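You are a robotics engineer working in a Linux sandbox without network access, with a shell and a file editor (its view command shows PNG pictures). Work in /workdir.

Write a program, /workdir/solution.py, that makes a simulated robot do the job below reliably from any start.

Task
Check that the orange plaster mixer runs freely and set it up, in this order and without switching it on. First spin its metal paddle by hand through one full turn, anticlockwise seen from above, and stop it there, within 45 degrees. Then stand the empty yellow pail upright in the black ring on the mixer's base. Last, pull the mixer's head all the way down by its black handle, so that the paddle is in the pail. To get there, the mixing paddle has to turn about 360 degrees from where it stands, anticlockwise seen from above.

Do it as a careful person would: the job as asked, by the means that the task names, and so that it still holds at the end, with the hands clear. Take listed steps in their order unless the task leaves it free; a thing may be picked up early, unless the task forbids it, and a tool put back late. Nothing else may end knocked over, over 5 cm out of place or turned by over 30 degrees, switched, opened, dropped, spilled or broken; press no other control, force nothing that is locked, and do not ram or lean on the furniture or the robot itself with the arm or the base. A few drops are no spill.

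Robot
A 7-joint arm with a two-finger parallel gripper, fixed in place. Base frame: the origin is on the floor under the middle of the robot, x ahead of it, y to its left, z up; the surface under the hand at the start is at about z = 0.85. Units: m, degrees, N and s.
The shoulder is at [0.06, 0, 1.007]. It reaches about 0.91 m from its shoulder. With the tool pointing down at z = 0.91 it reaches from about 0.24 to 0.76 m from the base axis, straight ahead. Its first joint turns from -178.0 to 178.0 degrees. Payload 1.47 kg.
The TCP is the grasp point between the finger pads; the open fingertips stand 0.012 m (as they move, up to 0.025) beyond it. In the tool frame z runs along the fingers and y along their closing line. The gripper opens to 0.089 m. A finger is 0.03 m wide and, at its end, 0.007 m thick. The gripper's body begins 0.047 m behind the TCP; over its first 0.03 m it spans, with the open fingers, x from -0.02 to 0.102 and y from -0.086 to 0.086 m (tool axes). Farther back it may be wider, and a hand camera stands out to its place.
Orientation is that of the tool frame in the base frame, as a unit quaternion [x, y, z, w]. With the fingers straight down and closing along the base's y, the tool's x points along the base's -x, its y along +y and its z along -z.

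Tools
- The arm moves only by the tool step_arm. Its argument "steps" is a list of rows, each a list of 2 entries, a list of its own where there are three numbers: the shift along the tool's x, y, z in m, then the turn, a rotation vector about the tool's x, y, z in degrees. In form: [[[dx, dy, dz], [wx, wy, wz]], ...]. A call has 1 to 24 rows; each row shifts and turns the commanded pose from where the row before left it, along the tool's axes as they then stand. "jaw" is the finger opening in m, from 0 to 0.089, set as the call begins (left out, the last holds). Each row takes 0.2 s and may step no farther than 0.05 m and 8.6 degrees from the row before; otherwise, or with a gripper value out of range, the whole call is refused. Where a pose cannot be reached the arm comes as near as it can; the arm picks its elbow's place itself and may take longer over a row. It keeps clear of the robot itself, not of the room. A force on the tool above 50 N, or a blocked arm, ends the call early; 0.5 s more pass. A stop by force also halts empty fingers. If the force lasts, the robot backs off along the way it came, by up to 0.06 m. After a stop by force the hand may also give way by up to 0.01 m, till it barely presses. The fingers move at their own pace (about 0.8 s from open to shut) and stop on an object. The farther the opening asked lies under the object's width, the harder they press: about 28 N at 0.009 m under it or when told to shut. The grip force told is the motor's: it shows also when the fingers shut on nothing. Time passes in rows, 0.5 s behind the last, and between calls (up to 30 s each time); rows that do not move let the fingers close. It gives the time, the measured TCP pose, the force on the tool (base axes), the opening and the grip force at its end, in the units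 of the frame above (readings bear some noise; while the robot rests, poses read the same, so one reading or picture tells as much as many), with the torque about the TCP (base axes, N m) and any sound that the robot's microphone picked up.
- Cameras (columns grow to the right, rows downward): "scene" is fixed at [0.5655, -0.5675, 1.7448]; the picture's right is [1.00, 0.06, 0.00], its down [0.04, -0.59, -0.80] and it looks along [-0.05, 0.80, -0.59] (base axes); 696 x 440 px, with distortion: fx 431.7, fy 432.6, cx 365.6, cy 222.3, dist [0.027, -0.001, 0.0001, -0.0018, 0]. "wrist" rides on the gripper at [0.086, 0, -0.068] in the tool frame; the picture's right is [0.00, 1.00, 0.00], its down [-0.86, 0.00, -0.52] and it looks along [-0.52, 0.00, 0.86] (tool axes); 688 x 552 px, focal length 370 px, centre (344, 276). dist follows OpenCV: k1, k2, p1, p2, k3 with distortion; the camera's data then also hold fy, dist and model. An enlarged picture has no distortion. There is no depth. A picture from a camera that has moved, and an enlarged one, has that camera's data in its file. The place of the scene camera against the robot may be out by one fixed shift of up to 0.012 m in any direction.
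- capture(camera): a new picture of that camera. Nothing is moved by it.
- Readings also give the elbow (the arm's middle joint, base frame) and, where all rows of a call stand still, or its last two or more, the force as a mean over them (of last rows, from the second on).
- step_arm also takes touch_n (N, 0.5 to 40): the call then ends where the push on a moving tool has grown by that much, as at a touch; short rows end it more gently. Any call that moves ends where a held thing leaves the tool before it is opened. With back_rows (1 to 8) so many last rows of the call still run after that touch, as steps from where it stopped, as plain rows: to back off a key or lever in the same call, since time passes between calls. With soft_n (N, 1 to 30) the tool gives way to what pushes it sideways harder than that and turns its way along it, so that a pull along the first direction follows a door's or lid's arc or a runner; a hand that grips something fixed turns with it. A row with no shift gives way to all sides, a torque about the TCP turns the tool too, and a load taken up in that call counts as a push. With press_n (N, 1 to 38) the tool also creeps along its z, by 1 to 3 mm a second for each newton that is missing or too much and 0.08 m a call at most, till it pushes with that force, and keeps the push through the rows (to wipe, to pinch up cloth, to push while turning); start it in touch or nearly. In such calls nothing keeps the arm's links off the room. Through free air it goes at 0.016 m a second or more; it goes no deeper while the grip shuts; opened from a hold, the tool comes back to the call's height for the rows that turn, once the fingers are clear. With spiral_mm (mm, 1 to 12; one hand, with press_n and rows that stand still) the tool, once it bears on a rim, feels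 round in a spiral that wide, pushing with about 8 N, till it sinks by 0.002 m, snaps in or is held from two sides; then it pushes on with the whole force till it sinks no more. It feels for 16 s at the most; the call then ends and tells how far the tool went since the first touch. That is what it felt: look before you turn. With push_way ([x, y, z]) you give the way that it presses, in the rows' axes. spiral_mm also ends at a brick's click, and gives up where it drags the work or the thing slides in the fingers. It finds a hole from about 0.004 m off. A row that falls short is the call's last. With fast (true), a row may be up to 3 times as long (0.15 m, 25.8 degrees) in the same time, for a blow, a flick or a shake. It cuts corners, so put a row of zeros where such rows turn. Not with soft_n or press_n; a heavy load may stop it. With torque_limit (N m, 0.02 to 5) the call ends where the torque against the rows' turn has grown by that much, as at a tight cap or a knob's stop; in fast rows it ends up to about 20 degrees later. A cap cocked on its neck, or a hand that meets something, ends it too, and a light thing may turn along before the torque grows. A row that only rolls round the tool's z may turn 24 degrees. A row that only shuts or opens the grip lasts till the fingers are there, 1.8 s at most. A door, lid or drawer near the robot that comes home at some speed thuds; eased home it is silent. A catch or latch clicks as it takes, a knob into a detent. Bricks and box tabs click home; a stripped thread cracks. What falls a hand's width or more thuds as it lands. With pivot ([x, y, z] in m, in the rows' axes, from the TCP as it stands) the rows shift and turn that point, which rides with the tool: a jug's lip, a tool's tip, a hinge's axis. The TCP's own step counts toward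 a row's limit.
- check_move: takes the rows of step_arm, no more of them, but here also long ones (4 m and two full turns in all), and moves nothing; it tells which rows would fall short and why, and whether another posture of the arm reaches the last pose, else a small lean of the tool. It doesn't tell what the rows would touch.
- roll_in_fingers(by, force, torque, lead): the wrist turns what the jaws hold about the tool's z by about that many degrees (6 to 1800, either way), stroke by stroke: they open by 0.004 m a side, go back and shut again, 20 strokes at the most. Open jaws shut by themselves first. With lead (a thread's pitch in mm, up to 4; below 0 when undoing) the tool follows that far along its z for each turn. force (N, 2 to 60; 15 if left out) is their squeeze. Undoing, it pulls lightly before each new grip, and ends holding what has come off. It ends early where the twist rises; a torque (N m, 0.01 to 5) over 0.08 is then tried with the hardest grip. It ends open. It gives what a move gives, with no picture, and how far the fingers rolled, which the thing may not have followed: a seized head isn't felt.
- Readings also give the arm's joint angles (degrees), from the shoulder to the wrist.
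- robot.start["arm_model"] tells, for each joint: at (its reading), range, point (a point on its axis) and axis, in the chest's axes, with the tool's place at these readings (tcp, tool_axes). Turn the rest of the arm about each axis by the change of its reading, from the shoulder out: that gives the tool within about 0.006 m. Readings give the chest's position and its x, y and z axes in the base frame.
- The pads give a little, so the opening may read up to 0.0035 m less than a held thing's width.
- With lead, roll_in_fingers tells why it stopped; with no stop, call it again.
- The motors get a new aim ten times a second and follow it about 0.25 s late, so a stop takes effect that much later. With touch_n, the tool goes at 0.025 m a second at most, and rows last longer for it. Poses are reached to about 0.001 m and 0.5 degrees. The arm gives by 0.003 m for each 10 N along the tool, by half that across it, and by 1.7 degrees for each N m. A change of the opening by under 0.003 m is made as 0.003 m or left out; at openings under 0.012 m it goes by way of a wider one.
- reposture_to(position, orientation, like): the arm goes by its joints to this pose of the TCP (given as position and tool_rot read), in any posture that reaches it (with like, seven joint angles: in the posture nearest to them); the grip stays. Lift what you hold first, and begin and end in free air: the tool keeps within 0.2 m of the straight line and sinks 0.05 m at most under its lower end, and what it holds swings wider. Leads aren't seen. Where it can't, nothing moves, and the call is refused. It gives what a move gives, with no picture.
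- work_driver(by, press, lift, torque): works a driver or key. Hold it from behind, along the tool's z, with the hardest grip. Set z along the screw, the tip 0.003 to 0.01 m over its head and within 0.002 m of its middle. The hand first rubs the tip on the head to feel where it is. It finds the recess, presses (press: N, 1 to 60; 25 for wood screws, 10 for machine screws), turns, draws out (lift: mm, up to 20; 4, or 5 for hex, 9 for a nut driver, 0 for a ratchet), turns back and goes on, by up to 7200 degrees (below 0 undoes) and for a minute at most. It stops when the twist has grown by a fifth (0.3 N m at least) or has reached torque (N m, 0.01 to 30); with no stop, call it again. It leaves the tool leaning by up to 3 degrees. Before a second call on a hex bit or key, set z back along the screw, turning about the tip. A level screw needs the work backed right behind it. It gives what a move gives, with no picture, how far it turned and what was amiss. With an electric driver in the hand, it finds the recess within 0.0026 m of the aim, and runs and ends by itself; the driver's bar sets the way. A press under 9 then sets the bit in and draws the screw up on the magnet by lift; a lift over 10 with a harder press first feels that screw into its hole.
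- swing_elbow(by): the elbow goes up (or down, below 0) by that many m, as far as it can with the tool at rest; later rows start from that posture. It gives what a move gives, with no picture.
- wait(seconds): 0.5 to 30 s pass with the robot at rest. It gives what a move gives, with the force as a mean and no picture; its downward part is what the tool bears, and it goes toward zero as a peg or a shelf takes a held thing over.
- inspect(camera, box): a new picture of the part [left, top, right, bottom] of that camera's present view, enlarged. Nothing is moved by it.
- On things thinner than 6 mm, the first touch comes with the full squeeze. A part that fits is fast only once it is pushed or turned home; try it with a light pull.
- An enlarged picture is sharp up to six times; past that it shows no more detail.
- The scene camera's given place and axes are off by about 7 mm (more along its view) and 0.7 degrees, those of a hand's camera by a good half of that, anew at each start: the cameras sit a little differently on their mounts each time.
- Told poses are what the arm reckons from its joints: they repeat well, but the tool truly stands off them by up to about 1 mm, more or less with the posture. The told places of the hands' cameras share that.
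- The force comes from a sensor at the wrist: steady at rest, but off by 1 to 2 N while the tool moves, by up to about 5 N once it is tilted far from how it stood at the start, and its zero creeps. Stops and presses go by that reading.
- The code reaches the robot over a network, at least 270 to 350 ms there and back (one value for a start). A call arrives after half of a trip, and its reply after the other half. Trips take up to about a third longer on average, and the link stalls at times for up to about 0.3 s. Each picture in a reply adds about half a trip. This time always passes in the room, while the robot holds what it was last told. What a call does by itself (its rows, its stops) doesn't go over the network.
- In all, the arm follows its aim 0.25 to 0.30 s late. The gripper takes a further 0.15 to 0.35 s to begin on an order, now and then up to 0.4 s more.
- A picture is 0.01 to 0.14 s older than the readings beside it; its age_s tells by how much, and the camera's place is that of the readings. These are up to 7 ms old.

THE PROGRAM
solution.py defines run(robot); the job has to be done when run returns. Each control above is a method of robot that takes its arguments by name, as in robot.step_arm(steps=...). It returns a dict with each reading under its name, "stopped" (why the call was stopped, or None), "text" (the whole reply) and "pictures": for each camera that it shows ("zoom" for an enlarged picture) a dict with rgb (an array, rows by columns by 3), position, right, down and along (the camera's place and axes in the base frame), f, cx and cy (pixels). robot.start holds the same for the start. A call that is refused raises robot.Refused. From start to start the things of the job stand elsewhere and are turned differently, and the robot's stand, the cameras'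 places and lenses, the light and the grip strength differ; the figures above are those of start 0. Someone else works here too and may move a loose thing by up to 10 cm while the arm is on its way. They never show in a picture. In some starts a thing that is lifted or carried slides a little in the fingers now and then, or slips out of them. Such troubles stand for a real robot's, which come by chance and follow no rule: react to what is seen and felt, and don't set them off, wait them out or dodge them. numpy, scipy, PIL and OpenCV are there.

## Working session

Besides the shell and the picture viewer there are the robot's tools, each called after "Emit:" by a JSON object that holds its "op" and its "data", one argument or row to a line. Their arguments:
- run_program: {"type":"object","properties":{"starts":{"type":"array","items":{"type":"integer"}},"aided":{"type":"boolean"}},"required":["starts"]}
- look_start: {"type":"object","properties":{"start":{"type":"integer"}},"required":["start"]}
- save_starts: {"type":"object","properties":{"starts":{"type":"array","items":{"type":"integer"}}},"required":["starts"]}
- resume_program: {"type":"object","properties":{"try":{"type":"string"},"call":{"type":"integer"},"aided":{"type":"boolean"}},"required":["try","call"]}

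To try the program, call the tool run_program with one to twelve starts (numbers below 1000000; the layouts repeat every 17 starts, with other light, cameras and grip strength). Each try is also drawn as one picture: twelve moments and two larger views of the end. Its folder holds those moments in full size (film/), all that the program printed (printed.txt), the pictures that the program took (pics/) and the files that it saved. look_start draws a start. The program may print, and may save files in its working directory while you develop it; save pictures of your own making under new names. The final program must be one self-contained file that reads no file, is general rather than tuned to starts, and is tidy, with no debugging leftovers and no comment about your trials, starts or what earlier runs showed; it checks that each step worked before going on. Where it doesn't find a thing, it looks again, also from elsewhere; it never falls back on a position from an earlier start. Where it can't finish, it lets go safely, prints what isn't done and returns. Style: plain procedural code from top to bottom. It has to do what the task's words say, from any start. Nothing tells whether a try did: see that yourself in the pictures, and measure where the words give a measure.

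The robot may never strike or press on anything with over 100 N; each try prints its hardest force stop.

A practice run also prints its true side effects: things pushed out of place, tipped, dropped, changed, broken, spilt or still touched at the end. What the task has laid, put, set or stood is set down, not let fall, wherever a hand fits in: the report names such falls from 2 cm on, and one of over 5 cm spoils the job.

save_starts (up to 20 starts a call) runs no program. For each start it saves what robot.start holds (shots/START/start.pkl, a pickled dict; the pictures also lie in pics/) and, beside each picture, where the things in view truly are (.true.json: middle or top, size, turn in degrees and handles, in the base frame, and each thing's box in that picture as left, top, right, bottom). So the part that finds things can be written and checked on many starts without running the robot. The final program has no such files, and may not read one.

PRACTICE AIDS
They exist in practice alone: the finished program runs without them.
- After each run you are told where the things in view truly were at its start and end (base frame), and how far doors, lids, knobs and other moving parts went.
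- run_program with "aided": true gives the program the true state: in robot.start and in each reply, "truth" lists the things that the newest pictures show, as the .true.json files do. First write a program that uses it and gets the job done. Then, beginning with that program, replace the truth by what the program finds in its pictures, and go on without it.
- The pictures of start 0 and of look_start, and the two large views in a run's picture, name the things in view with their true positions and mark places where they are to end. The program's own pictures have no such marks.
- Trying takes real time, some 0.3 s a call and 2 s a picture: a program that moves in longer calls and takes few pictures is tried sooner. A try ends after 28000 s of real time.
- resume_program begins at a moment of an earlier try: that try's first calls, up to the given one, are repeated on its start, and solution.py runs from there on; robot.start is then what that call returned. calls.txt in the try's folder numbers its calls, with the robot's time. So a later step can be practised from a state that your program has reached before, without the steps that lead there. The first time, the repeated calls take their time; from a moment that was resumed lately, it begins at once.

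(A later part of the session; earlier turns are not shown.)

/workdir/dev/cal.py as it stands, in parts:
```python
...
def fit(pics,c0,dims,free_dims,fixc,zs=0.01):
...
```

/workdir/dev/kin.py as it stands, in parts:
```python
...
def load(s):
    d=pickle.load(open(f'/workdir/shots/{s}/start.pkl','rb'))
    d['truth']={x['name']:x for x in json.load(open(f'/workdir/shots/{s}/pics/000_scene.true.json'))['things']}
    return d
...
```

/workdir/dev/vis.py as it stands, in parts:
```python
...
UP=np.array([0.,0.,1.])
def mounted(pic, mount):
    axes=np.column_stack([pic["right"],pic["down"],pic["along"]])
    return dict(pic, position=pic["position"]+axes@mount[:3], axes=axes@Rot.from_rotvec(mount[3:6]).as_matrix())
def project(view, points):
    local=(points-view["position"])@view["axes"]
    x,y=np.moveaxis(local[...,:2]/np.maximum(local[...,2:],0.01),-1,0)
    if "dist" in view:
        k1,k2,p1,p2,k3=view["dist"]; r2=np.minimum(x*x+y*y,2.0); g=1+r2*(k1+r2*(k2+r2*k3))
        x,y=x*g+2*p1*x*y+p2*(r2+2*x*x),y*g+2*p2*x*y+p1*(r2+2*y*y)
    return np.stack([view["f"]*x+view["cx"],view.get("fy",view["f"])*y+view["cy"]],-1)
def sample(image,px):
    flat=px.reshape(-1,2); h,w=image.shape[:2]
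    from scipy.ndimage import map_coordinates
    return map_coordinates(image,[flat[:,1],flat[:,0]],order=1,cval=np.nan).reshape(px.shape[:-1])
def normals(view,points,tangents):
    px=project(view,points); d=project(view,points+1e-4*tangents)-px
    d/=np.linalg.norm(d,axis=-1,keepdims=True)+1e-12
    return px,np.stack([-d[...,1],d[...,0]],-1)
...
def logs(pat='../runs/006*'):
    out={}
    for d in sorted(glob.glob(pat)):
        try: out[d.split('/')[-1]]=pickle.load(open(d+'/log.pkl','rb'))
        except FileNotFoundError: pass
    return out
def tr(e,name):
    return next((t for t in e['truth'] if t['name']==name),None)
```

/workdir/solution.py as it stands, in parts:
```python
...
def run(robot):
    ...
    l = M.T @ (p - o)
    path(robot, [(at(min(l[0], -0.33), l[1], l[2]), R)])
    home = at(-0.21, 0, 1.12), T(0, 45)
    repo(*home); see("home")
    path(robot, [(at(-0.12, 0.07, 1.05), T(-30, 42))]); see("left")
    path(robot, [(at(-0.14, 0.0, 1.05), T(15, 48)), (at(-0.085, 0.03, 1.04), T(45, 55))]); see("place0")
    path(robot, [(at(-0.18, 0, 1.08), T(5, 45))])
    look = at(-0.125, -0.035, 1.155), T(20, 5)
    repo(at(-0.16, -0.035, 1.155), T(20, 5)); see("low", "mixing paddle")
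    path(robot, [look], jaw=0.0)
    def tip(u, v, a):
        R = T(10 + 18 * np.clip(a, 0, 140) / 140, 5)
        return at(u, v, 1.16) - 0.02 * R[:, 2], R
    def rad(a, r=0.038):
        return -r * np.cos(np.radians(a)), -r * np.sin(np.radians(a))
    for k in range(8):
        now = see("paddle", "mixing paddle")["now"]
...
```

View /workdir/pics/a.png

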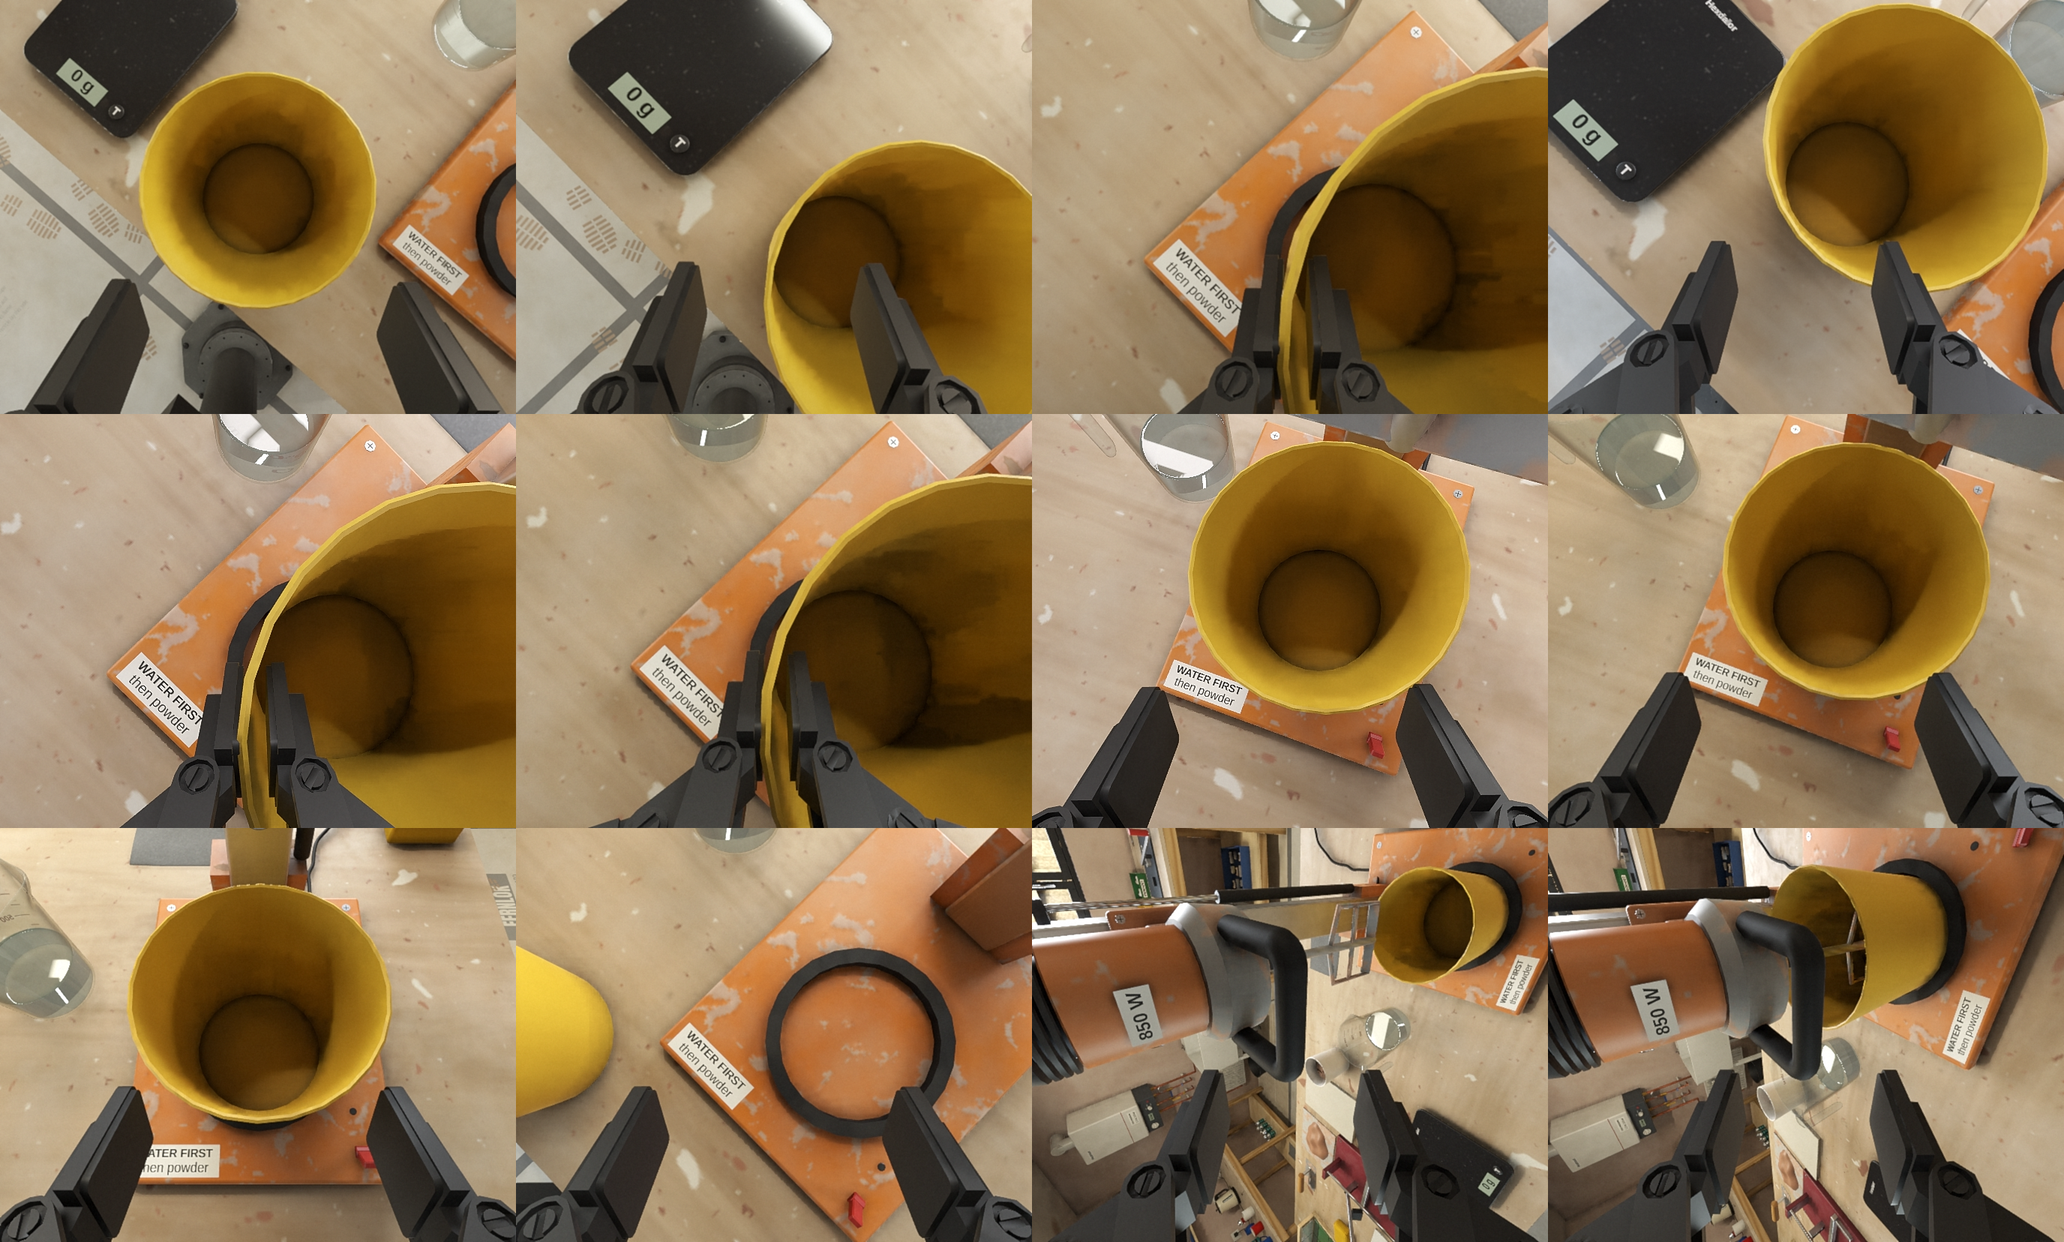

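```bash
cd /workdir/dev; cat > pail.py <<'EOF'
from cal import *
from PIL import Image
def channels(pic):
    rgb=cv2.GaussianBlur(pic['rgb'].astype(np.float32),(0,0),0.9)
    r,g,b=np.moveaxis(rgb,-1,0)
    return 2*g-r-b, np.log(cv2.GaussianBlur(r+g,(0,0),1.0)+10)*100
def find(image,px,normal,reach,least,kernel):
    half=len(kernel)//2
    steps=np.arange(-2*reach-half-1,2*reach+half+2)/2
    profile=sample(image,px[:,None]+steps[:,None]*normal[:,None])
    resp=np.lib.stride_tricks.sliding_window_view(np.nan_to_num(profile),len(kernel),axis=1)@kernel
    best=resp[:,1:-1].argmax(1)+1; i=np.arange(len(px))
    a,b,c=resp[i,best-1],resp[i,best],resp[i,best+1]
    shift=steps[best+half]+0.25*np.clip((c-a)/np.maximum(2*b-a-c,1e-6),-1,1)
    return px+shift[:,None]*normal,(b>least)&(b>=a)&(b>=c)&np.isfinite(profile).all(1)
RISE=np.array([-1,0,0,0,0,0,1.]); DIP=np.r_[.5,np.zeros(7),-1,np.zeros(7),.5]
def outline(x,eye,dims):
    Rt,Rf,Rb,zf,zb=dims
    Q=Rot.from_rotvec([x[3],x[4],0]).as_matrix(); loc=(eye-x[:3])@Q
    side=E@loc-Rt-loc[2]*(Rt-Rb)/(0.15-zb)>0
    sil=np.where(side[:,None],Rb*E-(0.15-zb)*UP,Rt*E)
    fl=Rf*E-(0.15-zf)*UP
    through=fl+(loc-fl)*((0.15-zf)/(loc[2]+0.15-zf))
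    seen=np.linalg.norm(through[:,:2],axis=1)<Rt-0.006
    return x[:3]+np.vstack([sil,fl])@Q.T,np.vstack([-TAN,TAN])@Q.T,seen
def fitp(v,x0,sig,dims,draw=None):
    Y,Lg=channels(v); x0=np.r_[x0,dims]; x=x0.copy(); N=len(E)
    for reach in (12,6,3,3):
        P,T,seen=outline(x,v['position'],x[5:]); px,n=normals(v,P,T)
        q1,ok1=find(Y,px[:N],n[:N],reach,15,RISE); q2,ok2=find(Lg,px[N:],n[N:],reach,6,DIP)
        q=np.vstack([q1,q2]); ok=np.r_[ok1,ok2&seen]
        def res(x):
            P,_,_=outline(x,v['position'],x[5:])
            return np.r_[((project(v,P)-q)*n).sum(1)[ok]/3,(x-x0)/sig*0.3]
        s=least_squares(res,x,loss='cauchy',f_scale=reach/10,x_scale=sig.clip(0,0.02)); x=s.x
    im=v['rgb'].copy()
    for p in project(v,outline(x,v['position'],x[5:])[0]): cv2.circle(im,(int(round(p[0])),int(round(p[1]))),1,(0,0,255),-1)
    for p in q[ok]: cv2.circle(im,(int(round(p[0])),int(round(p[1]))),1,(255,0,0),-1)
    return x,np.median(np.abs(s.fun[:-10]))*3,ok1.sum(),(ok2&seen).sum(),im
def mounts():
    out={}
    for k,L in logs().items():
        c=np.array(tr(L[0],'mixer base')['top'])
        out[k]=fit([e['pic'] for e in L if e['label'] in('start','home','left','place0','low')],c,[0.0755,0.0895,0.0115],False,False,0.003)[0]
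    return out
if __name__=='__main__':
    Ms=mounts(); pickle.dump(Ms,open('mounts.pkl','wb')); ims=[]
    for k,L in logs().items():
        for e in L:
            t=tr(e,'mixing pail')
            if e['label'] in('above','home2','placed','handle','down') and t and t['tilt']==0:
                v=mounted(e['pic'],Ms[k][3:9]); c=np.array(t['centre'])+0.075*UP
                x,m,a,b,im=fitp(v,np.r_[c,0,0],np.r_[0.003,0.003,1e-4,1e-3,1e-3,.01,.01,.01,1e-5,1e-5],[0.083,0.068,0.071,0.004,0.003])
                print(k,e['label'],(x[:3]-c)*1e3,x[5:8]*1e3,round(m,2),a,b); ims.append(im)
    Image.fromarray(np.vstack([np.hstack(ims[i:i+3]) for i in (0,3)])).save('../pics/a.png')
EOF
python3 pail.py
```

```text
006_start0 home2 [ 1.79 -2.54 -0.  ] [83.   68.   70.54] 0.1 24 0
006_start0 above [1.91 0.09 0.  ] [82.16 65.96 71.  ] 0.22 120 120
006_start0 above [1.84 0.14 0.  ] [82.07 65.94 71.  ] 0.22 120 120
006_start0 placed [ 1.12 -0.41 -0.  ] [82.3  66.24 71.  ] 0.25 120 120
006_start0 placed [ 0.91 -0.32 -0.  ] [82.41 66.25 71.  ] 0.25 120 120
006_start0 handle [ 1.41 -0.97 -0.  ] [82.78 65.41 71.05] 0.25 74 57
006_start0 down [-0.23 -0.99 -0.  ] [82.16 68.   70.09] 0.38 32 0
006_start11 home2 [ 1.22 -0.34 -0.  ] [81.94 67.12 71.36] 0.47 26 26
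006_start11 above [ 1.03  0.06 -0.  ] [82.25 66.05 71.  ] 0.22 120 120
006_start11 above [ 1.32  0.22 -0.  ] [82.33 66.05 71.  ] 0.19 120 120
006_start15 home2 [ 0.94 -0.77 -0.  ] [83.   68.   70.38] 0.14 45 0
006_start15 above [-0.39  0.54 -0.  ] [82.57 66.2  71.  ] 0.23 120 120
006_start15 above [-0.57  0.39 -0.  ] [82.62 66.24 71.  ] 0.21 120 120
006_start2 home2 [ 1.85 -0.47 -0.  ] [81.73 67.29 70.23] 0.28 13 34
006_start2 above [ 0.24  0.74 -0.  ] [82.17 66.03 71.  ] 0.22 120 120
006_start2 above [0.41 0.72 0.  ] [82.21 66.04 71.  ] 0.25 120 120
006_start2 placed [-1.18  0.03 -0.  ] [82.33 66.2  71.  ] 0.23 118 120
006_start2 placed [-1.27 -0.08 -0.  ] [82.31 66.15 71.  ] 0.28 120 120
006_start2 handle [ 0.15 -0.28  0.  ] [82.85 65.13 71.4 ] 0.2 73 55
006_start2 down [-1.28 -0.65 -0.  ] [82.56 63.93 69.67] 0.23 31 6
006_start8 home2 [-0.58 -0.64 -0.  ] [83.03 68.   72.45] 0.13 6 0
006_start8 above [ 0.41 -0.17  0.  ] [82.43 66.11 71.  ] 0.21 120 120
006_start8 above [-0.04 -0.24  0.  ] [82.42 66.15 71.  ] 0.21 120 120
```

```bash
cd /workdir/dev; cat > pail2.py <<'EOF'
from pail import *
Ms=pickle.load(open('mounts.pkl','rb')); ims=[]
for k,L in logs().items():
    if k[-2:]=='11': continue
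    ring=Ms[k][:3]; true=np.array(tr(L[0],'mixer base')['top'])
    for e in L:
        t=tr(e,'mixing pail')
        if e['label'] in('hover','held','released','placed') and t:
            v=mounted(e['pic'],Ms[k][3:9]); c=np.array(t['centre'])
            x,m,a,b,im=fitp(v,np.r_[c+0.075*UP,0,0],np.r_[0.02,0.02,0.02,.1,.1,[1e-6]*5],[0.0823,0.0661,0.0707,0.004,0.003])
            ax=Rot.from_rotvec([x[3],x[4],0]).apply(UP); foot=x[:3]-0.15*ax
            print(k[4:],e['label'],((x[:3]-0.075*ax-c)*1e3).round(1),'tilt %.1f/%d'%(np.degrees(np.hypot(x[3],x[4])),t['tilt']),round(m,2),a,b,((foot-ring)*1e3).round(1) if np.linalg.norm(foot-ring)<0.05 else '')
            if e['label']=='held': ims.append(im)
Image.fromarray(np.hstack([ims[3],ims[8],ims[13]])).save('../pics/a.png')
EOF
python3 pail2.py
```

```text
start0 hover [1.5 0.5 0.4] tilt 0.3/0 0.44 58 75 
start0 held [-0.8  1.   3.6] tilt 2.1/1 0.67 24 72 
start0 held [0.3 0.9 4. ] tilt 1.4/2 0.47 24 68 
start0 held [-0.6  0.6  2.5] tilt 2.1/1 0.54 25 67 [ 2.7  4.9 29.8]
start0 held [ 0.2 -0.1  1.8] tilt 1.6/1 0.82 30 69 [ 0.7 -0.9 30. ]
start0 held [ 1.6 -0.9  1.1] tilt 1.7/1 0.82 23 67 [-0.1 -2.2  2.3]
start0 released [ 0.7 -0.2  3.1] tilt 0.2/0 0.91 28 68 [-2.4  0.1  3.3]
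start0 placed [ 1.3 -0.7  0. ] tilt 0.3/0 0.27 120 120 [-1.7 -0.7  0.2]
start0 placed [ 1.  -0.4  0.2] tilt 0.2/0 0.22 120 120 [-2.  -0.2  0.4]
start15 hover [-1.   0.3  0.4] tilt 0.1/0 0.34 68 79 
start15 held [-0.8 -0.5  1.8] tilt 1.7/1 0.49 34 71 
start15 held [-0.1 -0.2  1.4] tilt 1.7/2 0.55 35 71 
start15 held [ 0.1 -0.4  1.1] tilt 1.1/1 0.6 37 79 [-0.9  4.5 26.8]
start15 held [-0.6  0.2  1.4] tilt 1.6/1 0.66 37 80 [ 2.9 -0.6 28.1]
start15 held [-0.  -0.1  0.8] tilt 2.1/2 0.56 37 77 [ 4.2  0.  11.6]
start15 released [-0.8 -1.   2. ] tilt 5.4/5 0.4 39 108 [ 3.8 -0.1  8.1]
start15 placed [-0.5 -0.4  1. ] tilt 5.5/5 0.27 120 120 [4.2 0.2 7. ]
start15 placed [-0.5 -0.6  1.1] tilt 5.5/5 0.26 120 120 [ 4.2 -0.   7.2]
start2 hover [-0.   0.3 -0.1] tilt 0.3/0 0.39 71 77 
start2 held [ 0.2  0.  -0.4] tilt 2.1/1 0.74 32 73 
start2 held [ 0.5 -0.1  0.4] tilt 2.3/1 1.0 34 78 
start2 held [-0.4  0.1 -0.5] tilt 1.7/1 0.5 36 67 [ 0.5  4.9 28.8]
start2 held [-0.3 -0.4  0.2] tilt 1.6/1 0.5 36 78 [ 0.3 -1.  27.5]
start2 held [-0.4 -0.9  0. ] tilt 1.8/2 0.55 37 73 [ 1.6 -1.7  2.3]
start2 released [-1.2 -0.5  0.9] tilt 0.3/0 0.54 38 78 [-1.5 -1.5  1.1]
start2 placed [-0.9  0.   0.1] tilt 0.2/0 0.26 118 120 [-0.9 -1.2  0.3]
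start2 placed [-0.9  0.   0. ] tilt 0.3/0 0.28 120 120 [-0.9 -1.2  0.2]
start8 hover [0.  0.2 0.6] tilt 0.3/0 0.37 77 85 
start8 held [-1.  -0.4  2. ] tilt 2.1/2 0.59 34 83 
start8 held [-1.   0.6  1.4] tilt 1.7/1 0.54 32 87 
start8 held [-0.2 -0.2  1.3] tilt 1.6/1 0.45 36 90 [ 5.   7.  27.8]
start8 held [-0.8  0.3  1.7] tilt 1.6/1 0.48 35 88 [ 0.1 -3.2 28.2]
start8 held [-0.8  0.3  1.3] tilt 2.4/2 0.54 36 96 [ 2.3 -2.3 11.8]
start8 released [-0.9  0.3  1.9] tilt 4.9/5 0.41 42 105 [ 1.8 -1.5  7.6]
start8 placed [-0.4  0.2  0.4] tilt 5.1/5 0.2 116 120 [ 2.2 -2.   6.1]
start8 placed [-0.6  0.6  0.2] tilt 4.9/5 0.22 120 120 [ 1.9 -1.5  5.9]
```

View /workdir/pics/a.png

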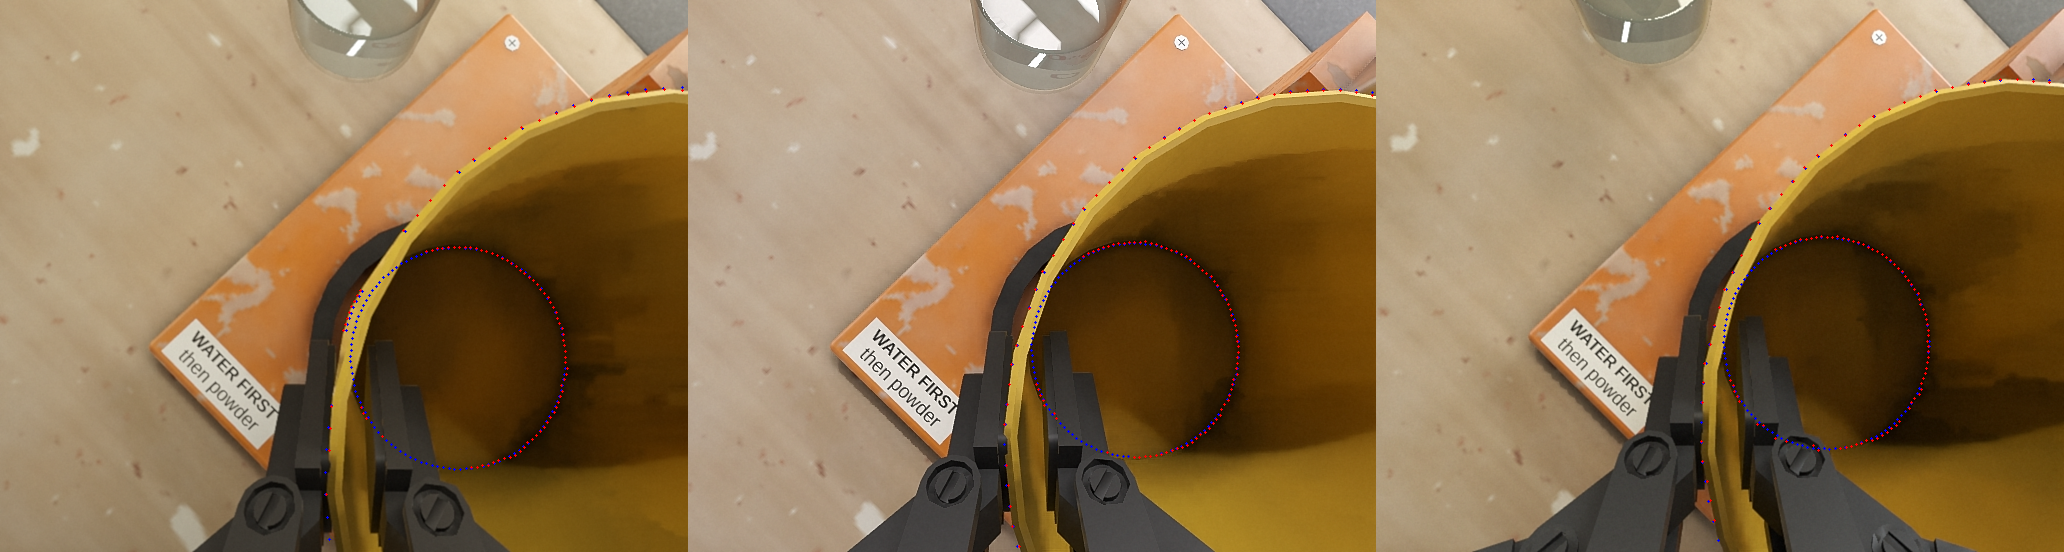

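```bash
cd /workdir/dev; cat > pad0.py <<'EOF'
from pail import *
Ms=pickle.load(open('mounts.pkl','rb')); L=logs(); tiles=[]
for k,lab,i in [('006_start15','paddle',0),('006_start15','paddle',1),('006_start15','paddle',2),('006_start15','paddle',3)]:
    e=[e for e in L[k] if e['label']==lab][i]; v=mounted(e['pic'],Ms[k][3:9]); c=Ms[k][:3]*[1,1,0]
    yaw=tr(L[k][0],'mixer base')['yaw']+90; a=np.radians(yaw+180+90+tr(e,'mixing paddle')['now'])
    d=np.array([np.cos(a),np.sin(a),0]); rr,zz=np.meshgrid(np.arange(-.06,.06,.00025),np.arange(1.23,1.10,-.00025))
    px=project(v,c+rr[...,None]*d+zz[...,None]*UP).astype(np.float32)
    im=cv2.remap(v['rgb'],px[...,0],px[...,1],cv2.INTER_CUBIC)
    for z in np.arange(1.11,1.23,0.01):
        y=int(round((1.23-z)/.00025)); cv2.line(im,(0,y),(25,y),(0,255,0),1); cv2.putText(im,'%.2f'%z,(0,y-2),0,0.4,(0,255,0))
    for r in np.arange(-.05,.051,0.01):
        x=int(round((r+.06)/.00025)); cv2.line(im,(x,490),(x,520),(0,255,0),1)
    tiles.append(im)
Image.fromarray(np.hstack(tiles)).save('../pics/a.png')
EOF
python3 pad0.py
```

```text
(no output)
```

View /workdir/pics/a.png

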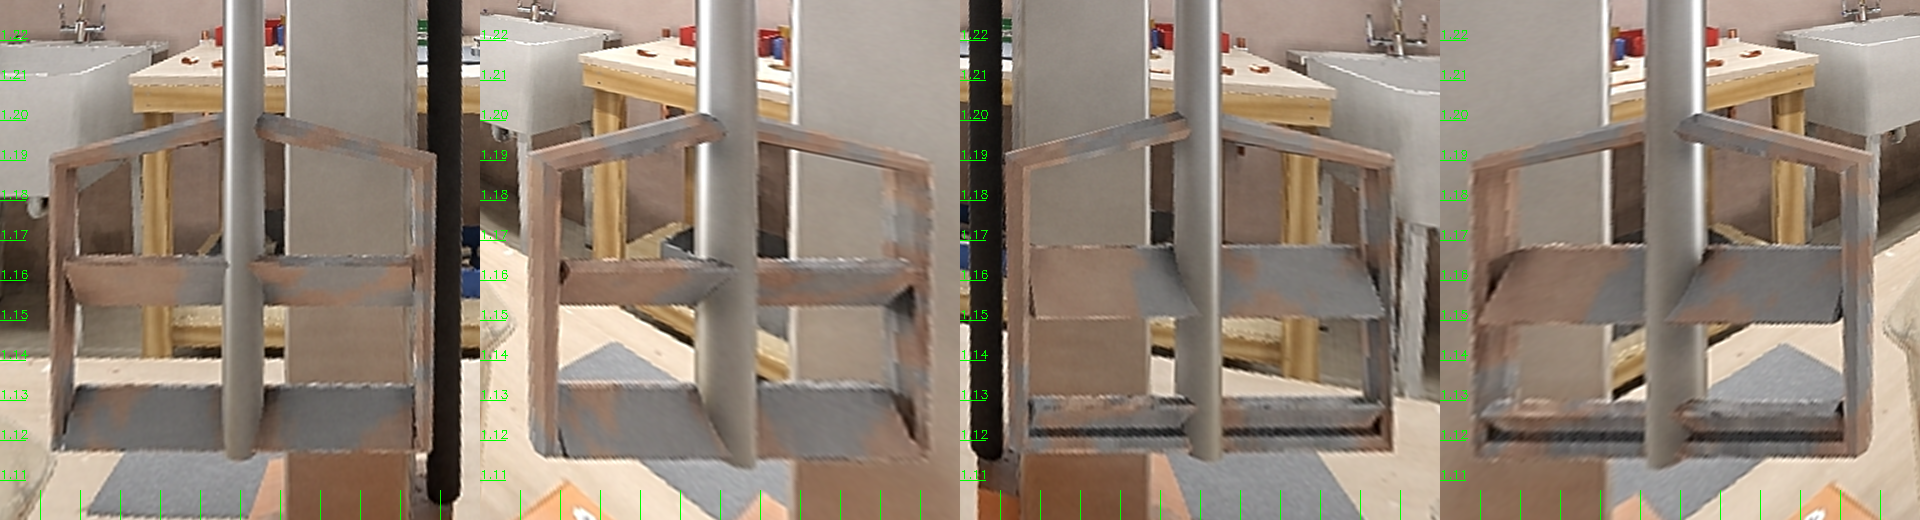

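```bash
cd /workdir; ls; ls dev runs; cat solution.py; echo ------; cat dev/vis.py; echo ------; cat dev/cal.py
```

```text
dev
pics
runs
shots
solution.py
start0
dev:
cal.py
cal2.py
cam.py
kin.py
lib.py
mont.py
mounts.pkl
pad0.py
pail.py
pail2.py
post.py
vis.py

runs:
002_start0
003_start0
004_start0
004_start8
005_start0
005_start8
006_start0
006_start11
006_start15
006_start2
006_start4
006_start8
import numpy as np
from scipy.spatial.transform import Rotation as Rot
UP = np.array([0., 0., 1.])

def pose(r):
    return np.array(r["position"], float), Rot.from_quat(r["tool_rot"]).as_matrix()

def tool(yaw, pitch, roll=0.0):
    """yaw: heading of fingers; pitch: degrees below horizontal; roll 0: camera above."""
    base = np.array([[0, 0, 1.], [0, -1, 0], [1, 0, 0]])
    return Rot.from_euler("ZY", [yaw, pitch], degrees=True).as_matrix() @ base @ Rot.from_euler("z", roll, degrees=True).as_matrix()

def rows_between(p0, R0, p1, R1, step=0.04, turn=8.0):
    rv = Rot.from_matrix(R0.T @ R1).as_rotvec()
    n = max(1, int(np.ceil(max(np.linalg.norm(p1 - p0) / step, np.degrees(np.linalg.norm(rv)) / turn))))
    rows = []
    for i in range(n):
        R = R0 @ Rot.from_rotvec(rv * i / n).as_matrix()
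        rows.append([(R.T @ (p1 - p0) / n).tolist(), np.degrees(rv / n).tolist()])
    return rows

S = {}
def go(robot, p, R, step=0.04, **kw):
    p0, R0 = pose(S["r"])
    rows = rows_between(p0, R0, np.array(p, float), R, step)
    for i in range(0, len(rows), 24):
        S["r"] = robot.step_arm(steps=rows[i:i + 24], **kw)
        if S["r"]["stopped"]:
            break
    r = S["r"]
    print("go", np.round(p, 4), "->", r["position"], r["joint angles"], r["force"], r["stopped"], list(r.get("pictures", {})))
    return r

def path(robot, poses, step=0.04, **kw):
    p0, R0 = pose(S["r"])
    rows = []
    for p, R in poses:
        rows += rows_between(p0, R0, np.array(p, float), R, step)
        p0, R0 = np.array(p, float), R
    for i in range(0, len(rows), 24):
        S["r"] = robot.step_arm(steps=rows[i:i + 24], **kw)
        if S["r"]["stopped"]:
            break
    r = S["r"]
    print("t", r["time_s"], "err", np.round(np.array(r["position"]) - p0, 4), r["joint angles"], "el", r["elbow"], "F", r["force"], r["opening"], r["stopped"], [l for l in r["text"].split("\n") if ":" not in l or "reach" in l or "sound" in l])
    return r

def truth(r, name):
    for t in r["truth"]:
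        if t["name"] == name:
            return t
import pickle
def rim_grip(foot, heading, pitch=55, depth=0.017):
    t = np.array([np.cos(np.radians(heading)), np.sin(np.radians(heading)), 0])
    e = np.cross(UP, t)
    w = UP + 0.09 * e; w /= np.linalg.norm(w)
    c, s = np.cos(np.radians(pitch)), np.sin(np.radians(pitch))
    z, x = t * c - w * s, t * s + w * c
    return foot + UP * 0.15 + e * 0.081 - w * depth, np.column_stack([x, np.cross(z, x), z])

def run(robot):
    S["r"] = robot.start
    log = []
    b = truth(robot.start, "mixer base")
    yaw = b["yaw"] + 90
    M = Rot.from_euler("z", yaw, degrees=True).as_matrix()
    o = np.array(b["top"][:2] + [0])
    at = lambda u, v, z: o + M @ [u, v, z]
    T = lambda h, p, r=0: tool(yaw + h, p, r)
    log.append(dict(label="start", pic=robot.start["pictures"]["wrist"], scene=robot.start["pictures"]["scene"], r={k: v for k, v in robot.start.items() if k != "pictures"}, truth=robot.start["truth"]))
    def see(label, name="mixing pail", cam="wrist"):
        r = robot.capture(camera=cam)
        t = truth(r, name)
        print(label, name, t and {k: t.get(k) for k in ("centre", "tilt", "now", "yaw") if k in t})
        log.append(dict(label=label, pic=r["pictures"][cam], r=S["r"], truth=r["truth"]))
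        pickle.dump(log, open("log.pkl", "wb"))
        return t
    still = [[[0, 0, 0], [0, 0, 0]]]
    def rest(n=3, **kw):
        S["r"] = r = robot.step_arm(steps=still * n, **kw)
        print("rest", r["position"], r["force"], r["ft_torque"], r["opening"], r["gripper_force"])
    def repo(p, R, roll=0):
        w = p - 0.25 * R[:, 2]
        like = [float(np.degrees(np.arctan2(w[1], w[0] - 0.06))), -20, 0, 120, 0, float(np.degrees(np.arcsin(-R[2, 2])) - 25), roll]
        S["r"] = r = robot.reposture_to(position=p.tolist(), orientation=Rot.from_matrix(R).as_quat().tolist(), like=like)
        print("repo", r["time_s"], np.round(np.array(r["position"]) - p, 4), r["joint angles"], r["stopped"])
    p, R = pose(robot.start)
    l = M.T @ (p - o)
    path(robot, [(at(min(l[0], -0.33), l[1], l[2]), R)])
    home = at(-0.21, 0, 1.12), T(0, 45)
    repo(*home); see("home")
    path(robot, [(at(-0.12, 0.07, 1.05), T(-30, 42))]); see("left")
    path(robot, [(at(-0.14, 0.0, 1.05), T(15, 48)), (at(-0.085, 0.03, 1.04), T(45, 55))]); see("place0")
    path(robot, [(at(-0.18, 0, 1.08), T(5, 45))])
    look = at(-0.125, -0.035, 1.155), T(20, 5)
    repo(at(-0.16, -0.035, 1.155), T(20, 5)); see("low", "mixing paddle")
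    path(robot, [look], jaw=0.0)
    def tip(u, v, a):
        R = T(10 + 18 * np.clip(a, 0, 140) / 140, 5)
        return at(u, v, 1.16) - 0.02 * R[:, 2], R
    def rad(a, r=0.038):
        return -r * np.cos(np.radians(a)), -r * np.sin(np.radians(a))
    for k in range(8):
        now = see("paddle", "mixing paddle")["now"]
        if now > 352:
            break
        wing = (now + 90 + 40) % 180 - 40
        end = min(wing + 360 - now, wing + 95, 156)
        a0, a1 = wing - 38, end - 16
        u, v = rad(a0, 0.044)
        pts = [tip(-0.085, v, a0), tip(u, v, a0)] + [tip(*rad(a), a) for a in np.linspace(a0, a1, int((a1 - a0) / 10) + 2)[1:]]
        path(robot, pts)
        u, v = rad(a1)
        R = pts[-1][1]
        path(robot, [(pts[-1][0] - 0.02 * R[:, 2] + M @ [0, -0.004, 0], R), (pts[-1][0] - 0.06 * R[:, 2], R), look])
    path(robot, [(at(-0.17, -0.035, 1.155), T(20, 5))], jaw=0.089)
    repo(*home)
    c = np.array(see("home2")["centre"]); c[2] = 0.85
    for k in range(2):
        R = T(40, 58)
        path(robot, [(c + UP * 0.25 - M @ [0.04, 0.04, 0], R)])
        c = np.array(see("above")["centre"]); c[2] = 0.85
    g, R = rim_grip(c, yaw + 45)
    path(robot, [(g + UP * 0.06, R)], jaw=0.06); see("hover")
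    path(robot, [(g, R)], touch_n=5); rest()
    rest(1, jaw=0.0); rest(); see("gripped")
    path(robot, [(g + UP * 0.015, R)], step=0.01); rest(); see("held")
    g1, R1 = rim_grip(at(-0.07, 0.235, 0.865), yaw + 45)
    path(robot, [(g1, R1), (g1 + UP * 0.03, R1)], step=0.02); rest(); see("held")
    g2, R2 = rim_grip(at(0, 0, 0.87), yaw + 45)
    path(robot, [(g2 + UP * 0.025, R2)], step=0.02); rest(); t = see("held")
    d = at(0, 0, 0) - t["centre"]; d[2] = 0
    if np.linalg.norm(d) > 0.02:
        see("lost", cam="scene"); return
    g2 = g2 + d
    path(robot, [(g2 + UP * 0.025, R2)]); see("held")
    path(robot, [(g2 - UP * 0.01, R2)], step=0.004, touch_n=5); rest(); see("held")
    rest(1, jaw=0.04); rest(); see("released")
    path(robot, [(g2 + UP * 0.05, R2), (at(-0.09, 0.0, 1.08), T(20, 50))], jaw=0.04);  rest(1, jaw=0.089); see("placed")
    path(robot, [(at(-0.09, 0.0, 1.07), T(0, 40))]); see("placed")
    path(robot, [(at(-0.23, 0, 1.14), T(0, 45))])
    Rh = T(0, 38, 90)
    repo(at(-0.25, 0, 1.33), Rh, 90)
    path(robot, [(at(-0.111, 0, 1.345) - 0.09 * Rh[:, 2], Rh)], jaw=0.055); see("handle", "mixer head")
    path(robot, [(at(-0.111, 0, 1.345), Rh)], step=0.02); rest()
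    rest(1, jaw=0.0); rest()
    path(robot, [(at(-0.111, 0, 1.125), Rh)], step=0.012); rest(); see("pull", "mixer head")
    path(robot, [(at(-0.111, 0, 1.085), Rh)], step=0.004, touch_n=12); rest(); see("pull", "mixer head")
    rest(1, jaw=0.055); rest()
    p, R = pose(S["r"])
    path(robot, [(p - 0.09 * R[:, 2], R)]); see("down", "mixer head")
------
import numpy as np, cv2, pickle, glob
from scipy.optimize import least_squares
from scipy.spatial.transform import Rotation as Rot
UP=np.array([0.,0.,1.])
def mounted(pic, mount):
    axes=np.column_stack([pic["right"],pic["down"],pic["along"]])
    return dict(pic, position=pic["position"]+axes@mount[:3], axes=axes@Rot.from_rotvec(mount[3:6]).as_matrix())
def project(view, points):
    local=(points-view["position"])@view["axes"]
    x,y=np.moveaxis(local[...,:2]/np.maximum(local[...,2:],0.01),-1,0)
    if "dist" in view:
        k1,k2,p1,p2,k3=view["dist"]; r2=np.minimum(x*x+y*y,2.0); g=1+r2*(k1+r2*(k2+r2*k3))
        x,y=x*g+2*p1*x*y+p2*(r2+2*x*x),y*g+2*p2*x*y+p1*(r2+2*y*y)
    return np.stack([view["f"]*x+view["cx"],view.get("fy",view["f"])*y+view["cy"]],-1)
def sample(image,px):
    flat=px.reshape(-1,2); h,w=image.shape[:2]
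    from scipy.ndimage import map_coordinates
    return map_coordinates(image,[flat[:,1],flat[:,0]],order=1,cval=np.nan).reshape(px.shape[:-1])
def normals(view,points,tangents):
    px=project(view,points); d=project(view,points+1e-4*tangents)-px
    d/=np.linalg.norm(d,axis=-1,keepdims=True)+1e-12
    return px,np.stack([-d[...,1],d[...,0]],-1)
def find_edges(image,px,normal,reach,least):
    steps=np.arange(-reach-1.5,reach+1.6,0.5)
    profile=sample(image,px[:,None]+steps[:,None]*normal[:,None])
    rise=np.nan_to_num(profile[:,4:]-profile[:,:-4])
    best=rise[:,1:-1].argmax(1)+1; i=np.arange(len(px))
    a,b,c=rise[i,best-1],rise[i,best],rise[i,best+1]
    shift=steps[best+2]+0.25*np.clip((c-a)/np.maximum(2*b-a-c,1e-6),-1,1)
    return px+shift[:,None]*normal,(b>least)&(b>=a)&(b>=c)&np.isfinite(profile).all(1)
A=np.radians(np.arange(0,360,3.0)); E=np.stack([np.cos(A),np.sin(A),0*A],1); TAN=np.cross(UP,E)
def ring_outline(c,eye,Ri,Ro,H):
    out=(eye-c)@E.T
    outer=c+Ro*E+np.outer(out<Ro,UP)*H
    inner=c+Ri*E+np.outer(out>Ri,UP)*H
    return np.vstack([outer,inner]),np.vstack([TAN,-TAN])
def logs(pat='../runs/006*'):
    out={}
    for d in sorted(glob.glob(pat)):
        try: out[d.split('/')[-1]]=pickle.load(open(d+'/log.pkl','rb'))
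        except FileNotFoundError: pass
    return out
def tr(e,name):
    return next((t for t in e['truth'] if t['name']==name),None)
------
from vis import *
np.set_printoptions(precision=2,suppress=True,linewidth=170)
def fit(pics,c0,dims,free_dims,fixc,zs=0.01):
    ims=[cv2.GaussianBlur(p['rgb'][...,0].astype(np.float32),(0,0),0.8) for p in pics]
    x=np.r_[c0,np.zeros(6),dims]
    sig=np.r_[[1e-4,1e-4,1e-4] if fixc else [1,1,zs],[0.005]*3,[0.007]*3,[0.01 if free_dims else 1e-6]*3]; x0=x.copy()
    for reach in (14,8,4,2.5,2):
        obs=[]
        for p,im in zip(pics,ims):
            v=mounted(p,x[3:9]); P,T=ring_outline(x[:3],v['position'],*x[9:]); px,n=normals(v,P,T)
            q,ok=find_edges(im,px,n,reach,15); obs.append((q,n,ok))
        def res(x):
            r=[]
            for p,(q,n,ok) in zip(pics,obs):
                v=mounted(p,x[3:9]); P,T=ring_outline(x[:3],v['position'],*x[9:])
                r.append(((project(v,P)-q)*n).sum(1)[ok]/4)
            return np.concatenate(r+[(x-x0)/sig*0.3])
        s=least_squares(res,x,loss='soft_l1',f_scale=0.25,x_scale=sig.clip(0,0.01)); x=s.x
    return x,np.sqrt(np.mean(s.fun[:-12]**2))*4,[o[2].sum() for o in obs]
if __name__=='__main__':
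  for k,L in logs().items():
    c=np.array(tr(L[0],'mixer base')['top']); print(k,end=' ')
    pics=[e['pic'] for e in L if e['label'] in('start','home','left','place0','low')]
    x,rms,n=fit(pics,c,[0.075,0.090,0.014],True,False)
    print('c',(x[:3]-c)*1e3,'t',x[3:6]*1e3,'r',np.degrees(x[6:9]),'dims',x[9:]*1e3,round(rms,2),n)
```

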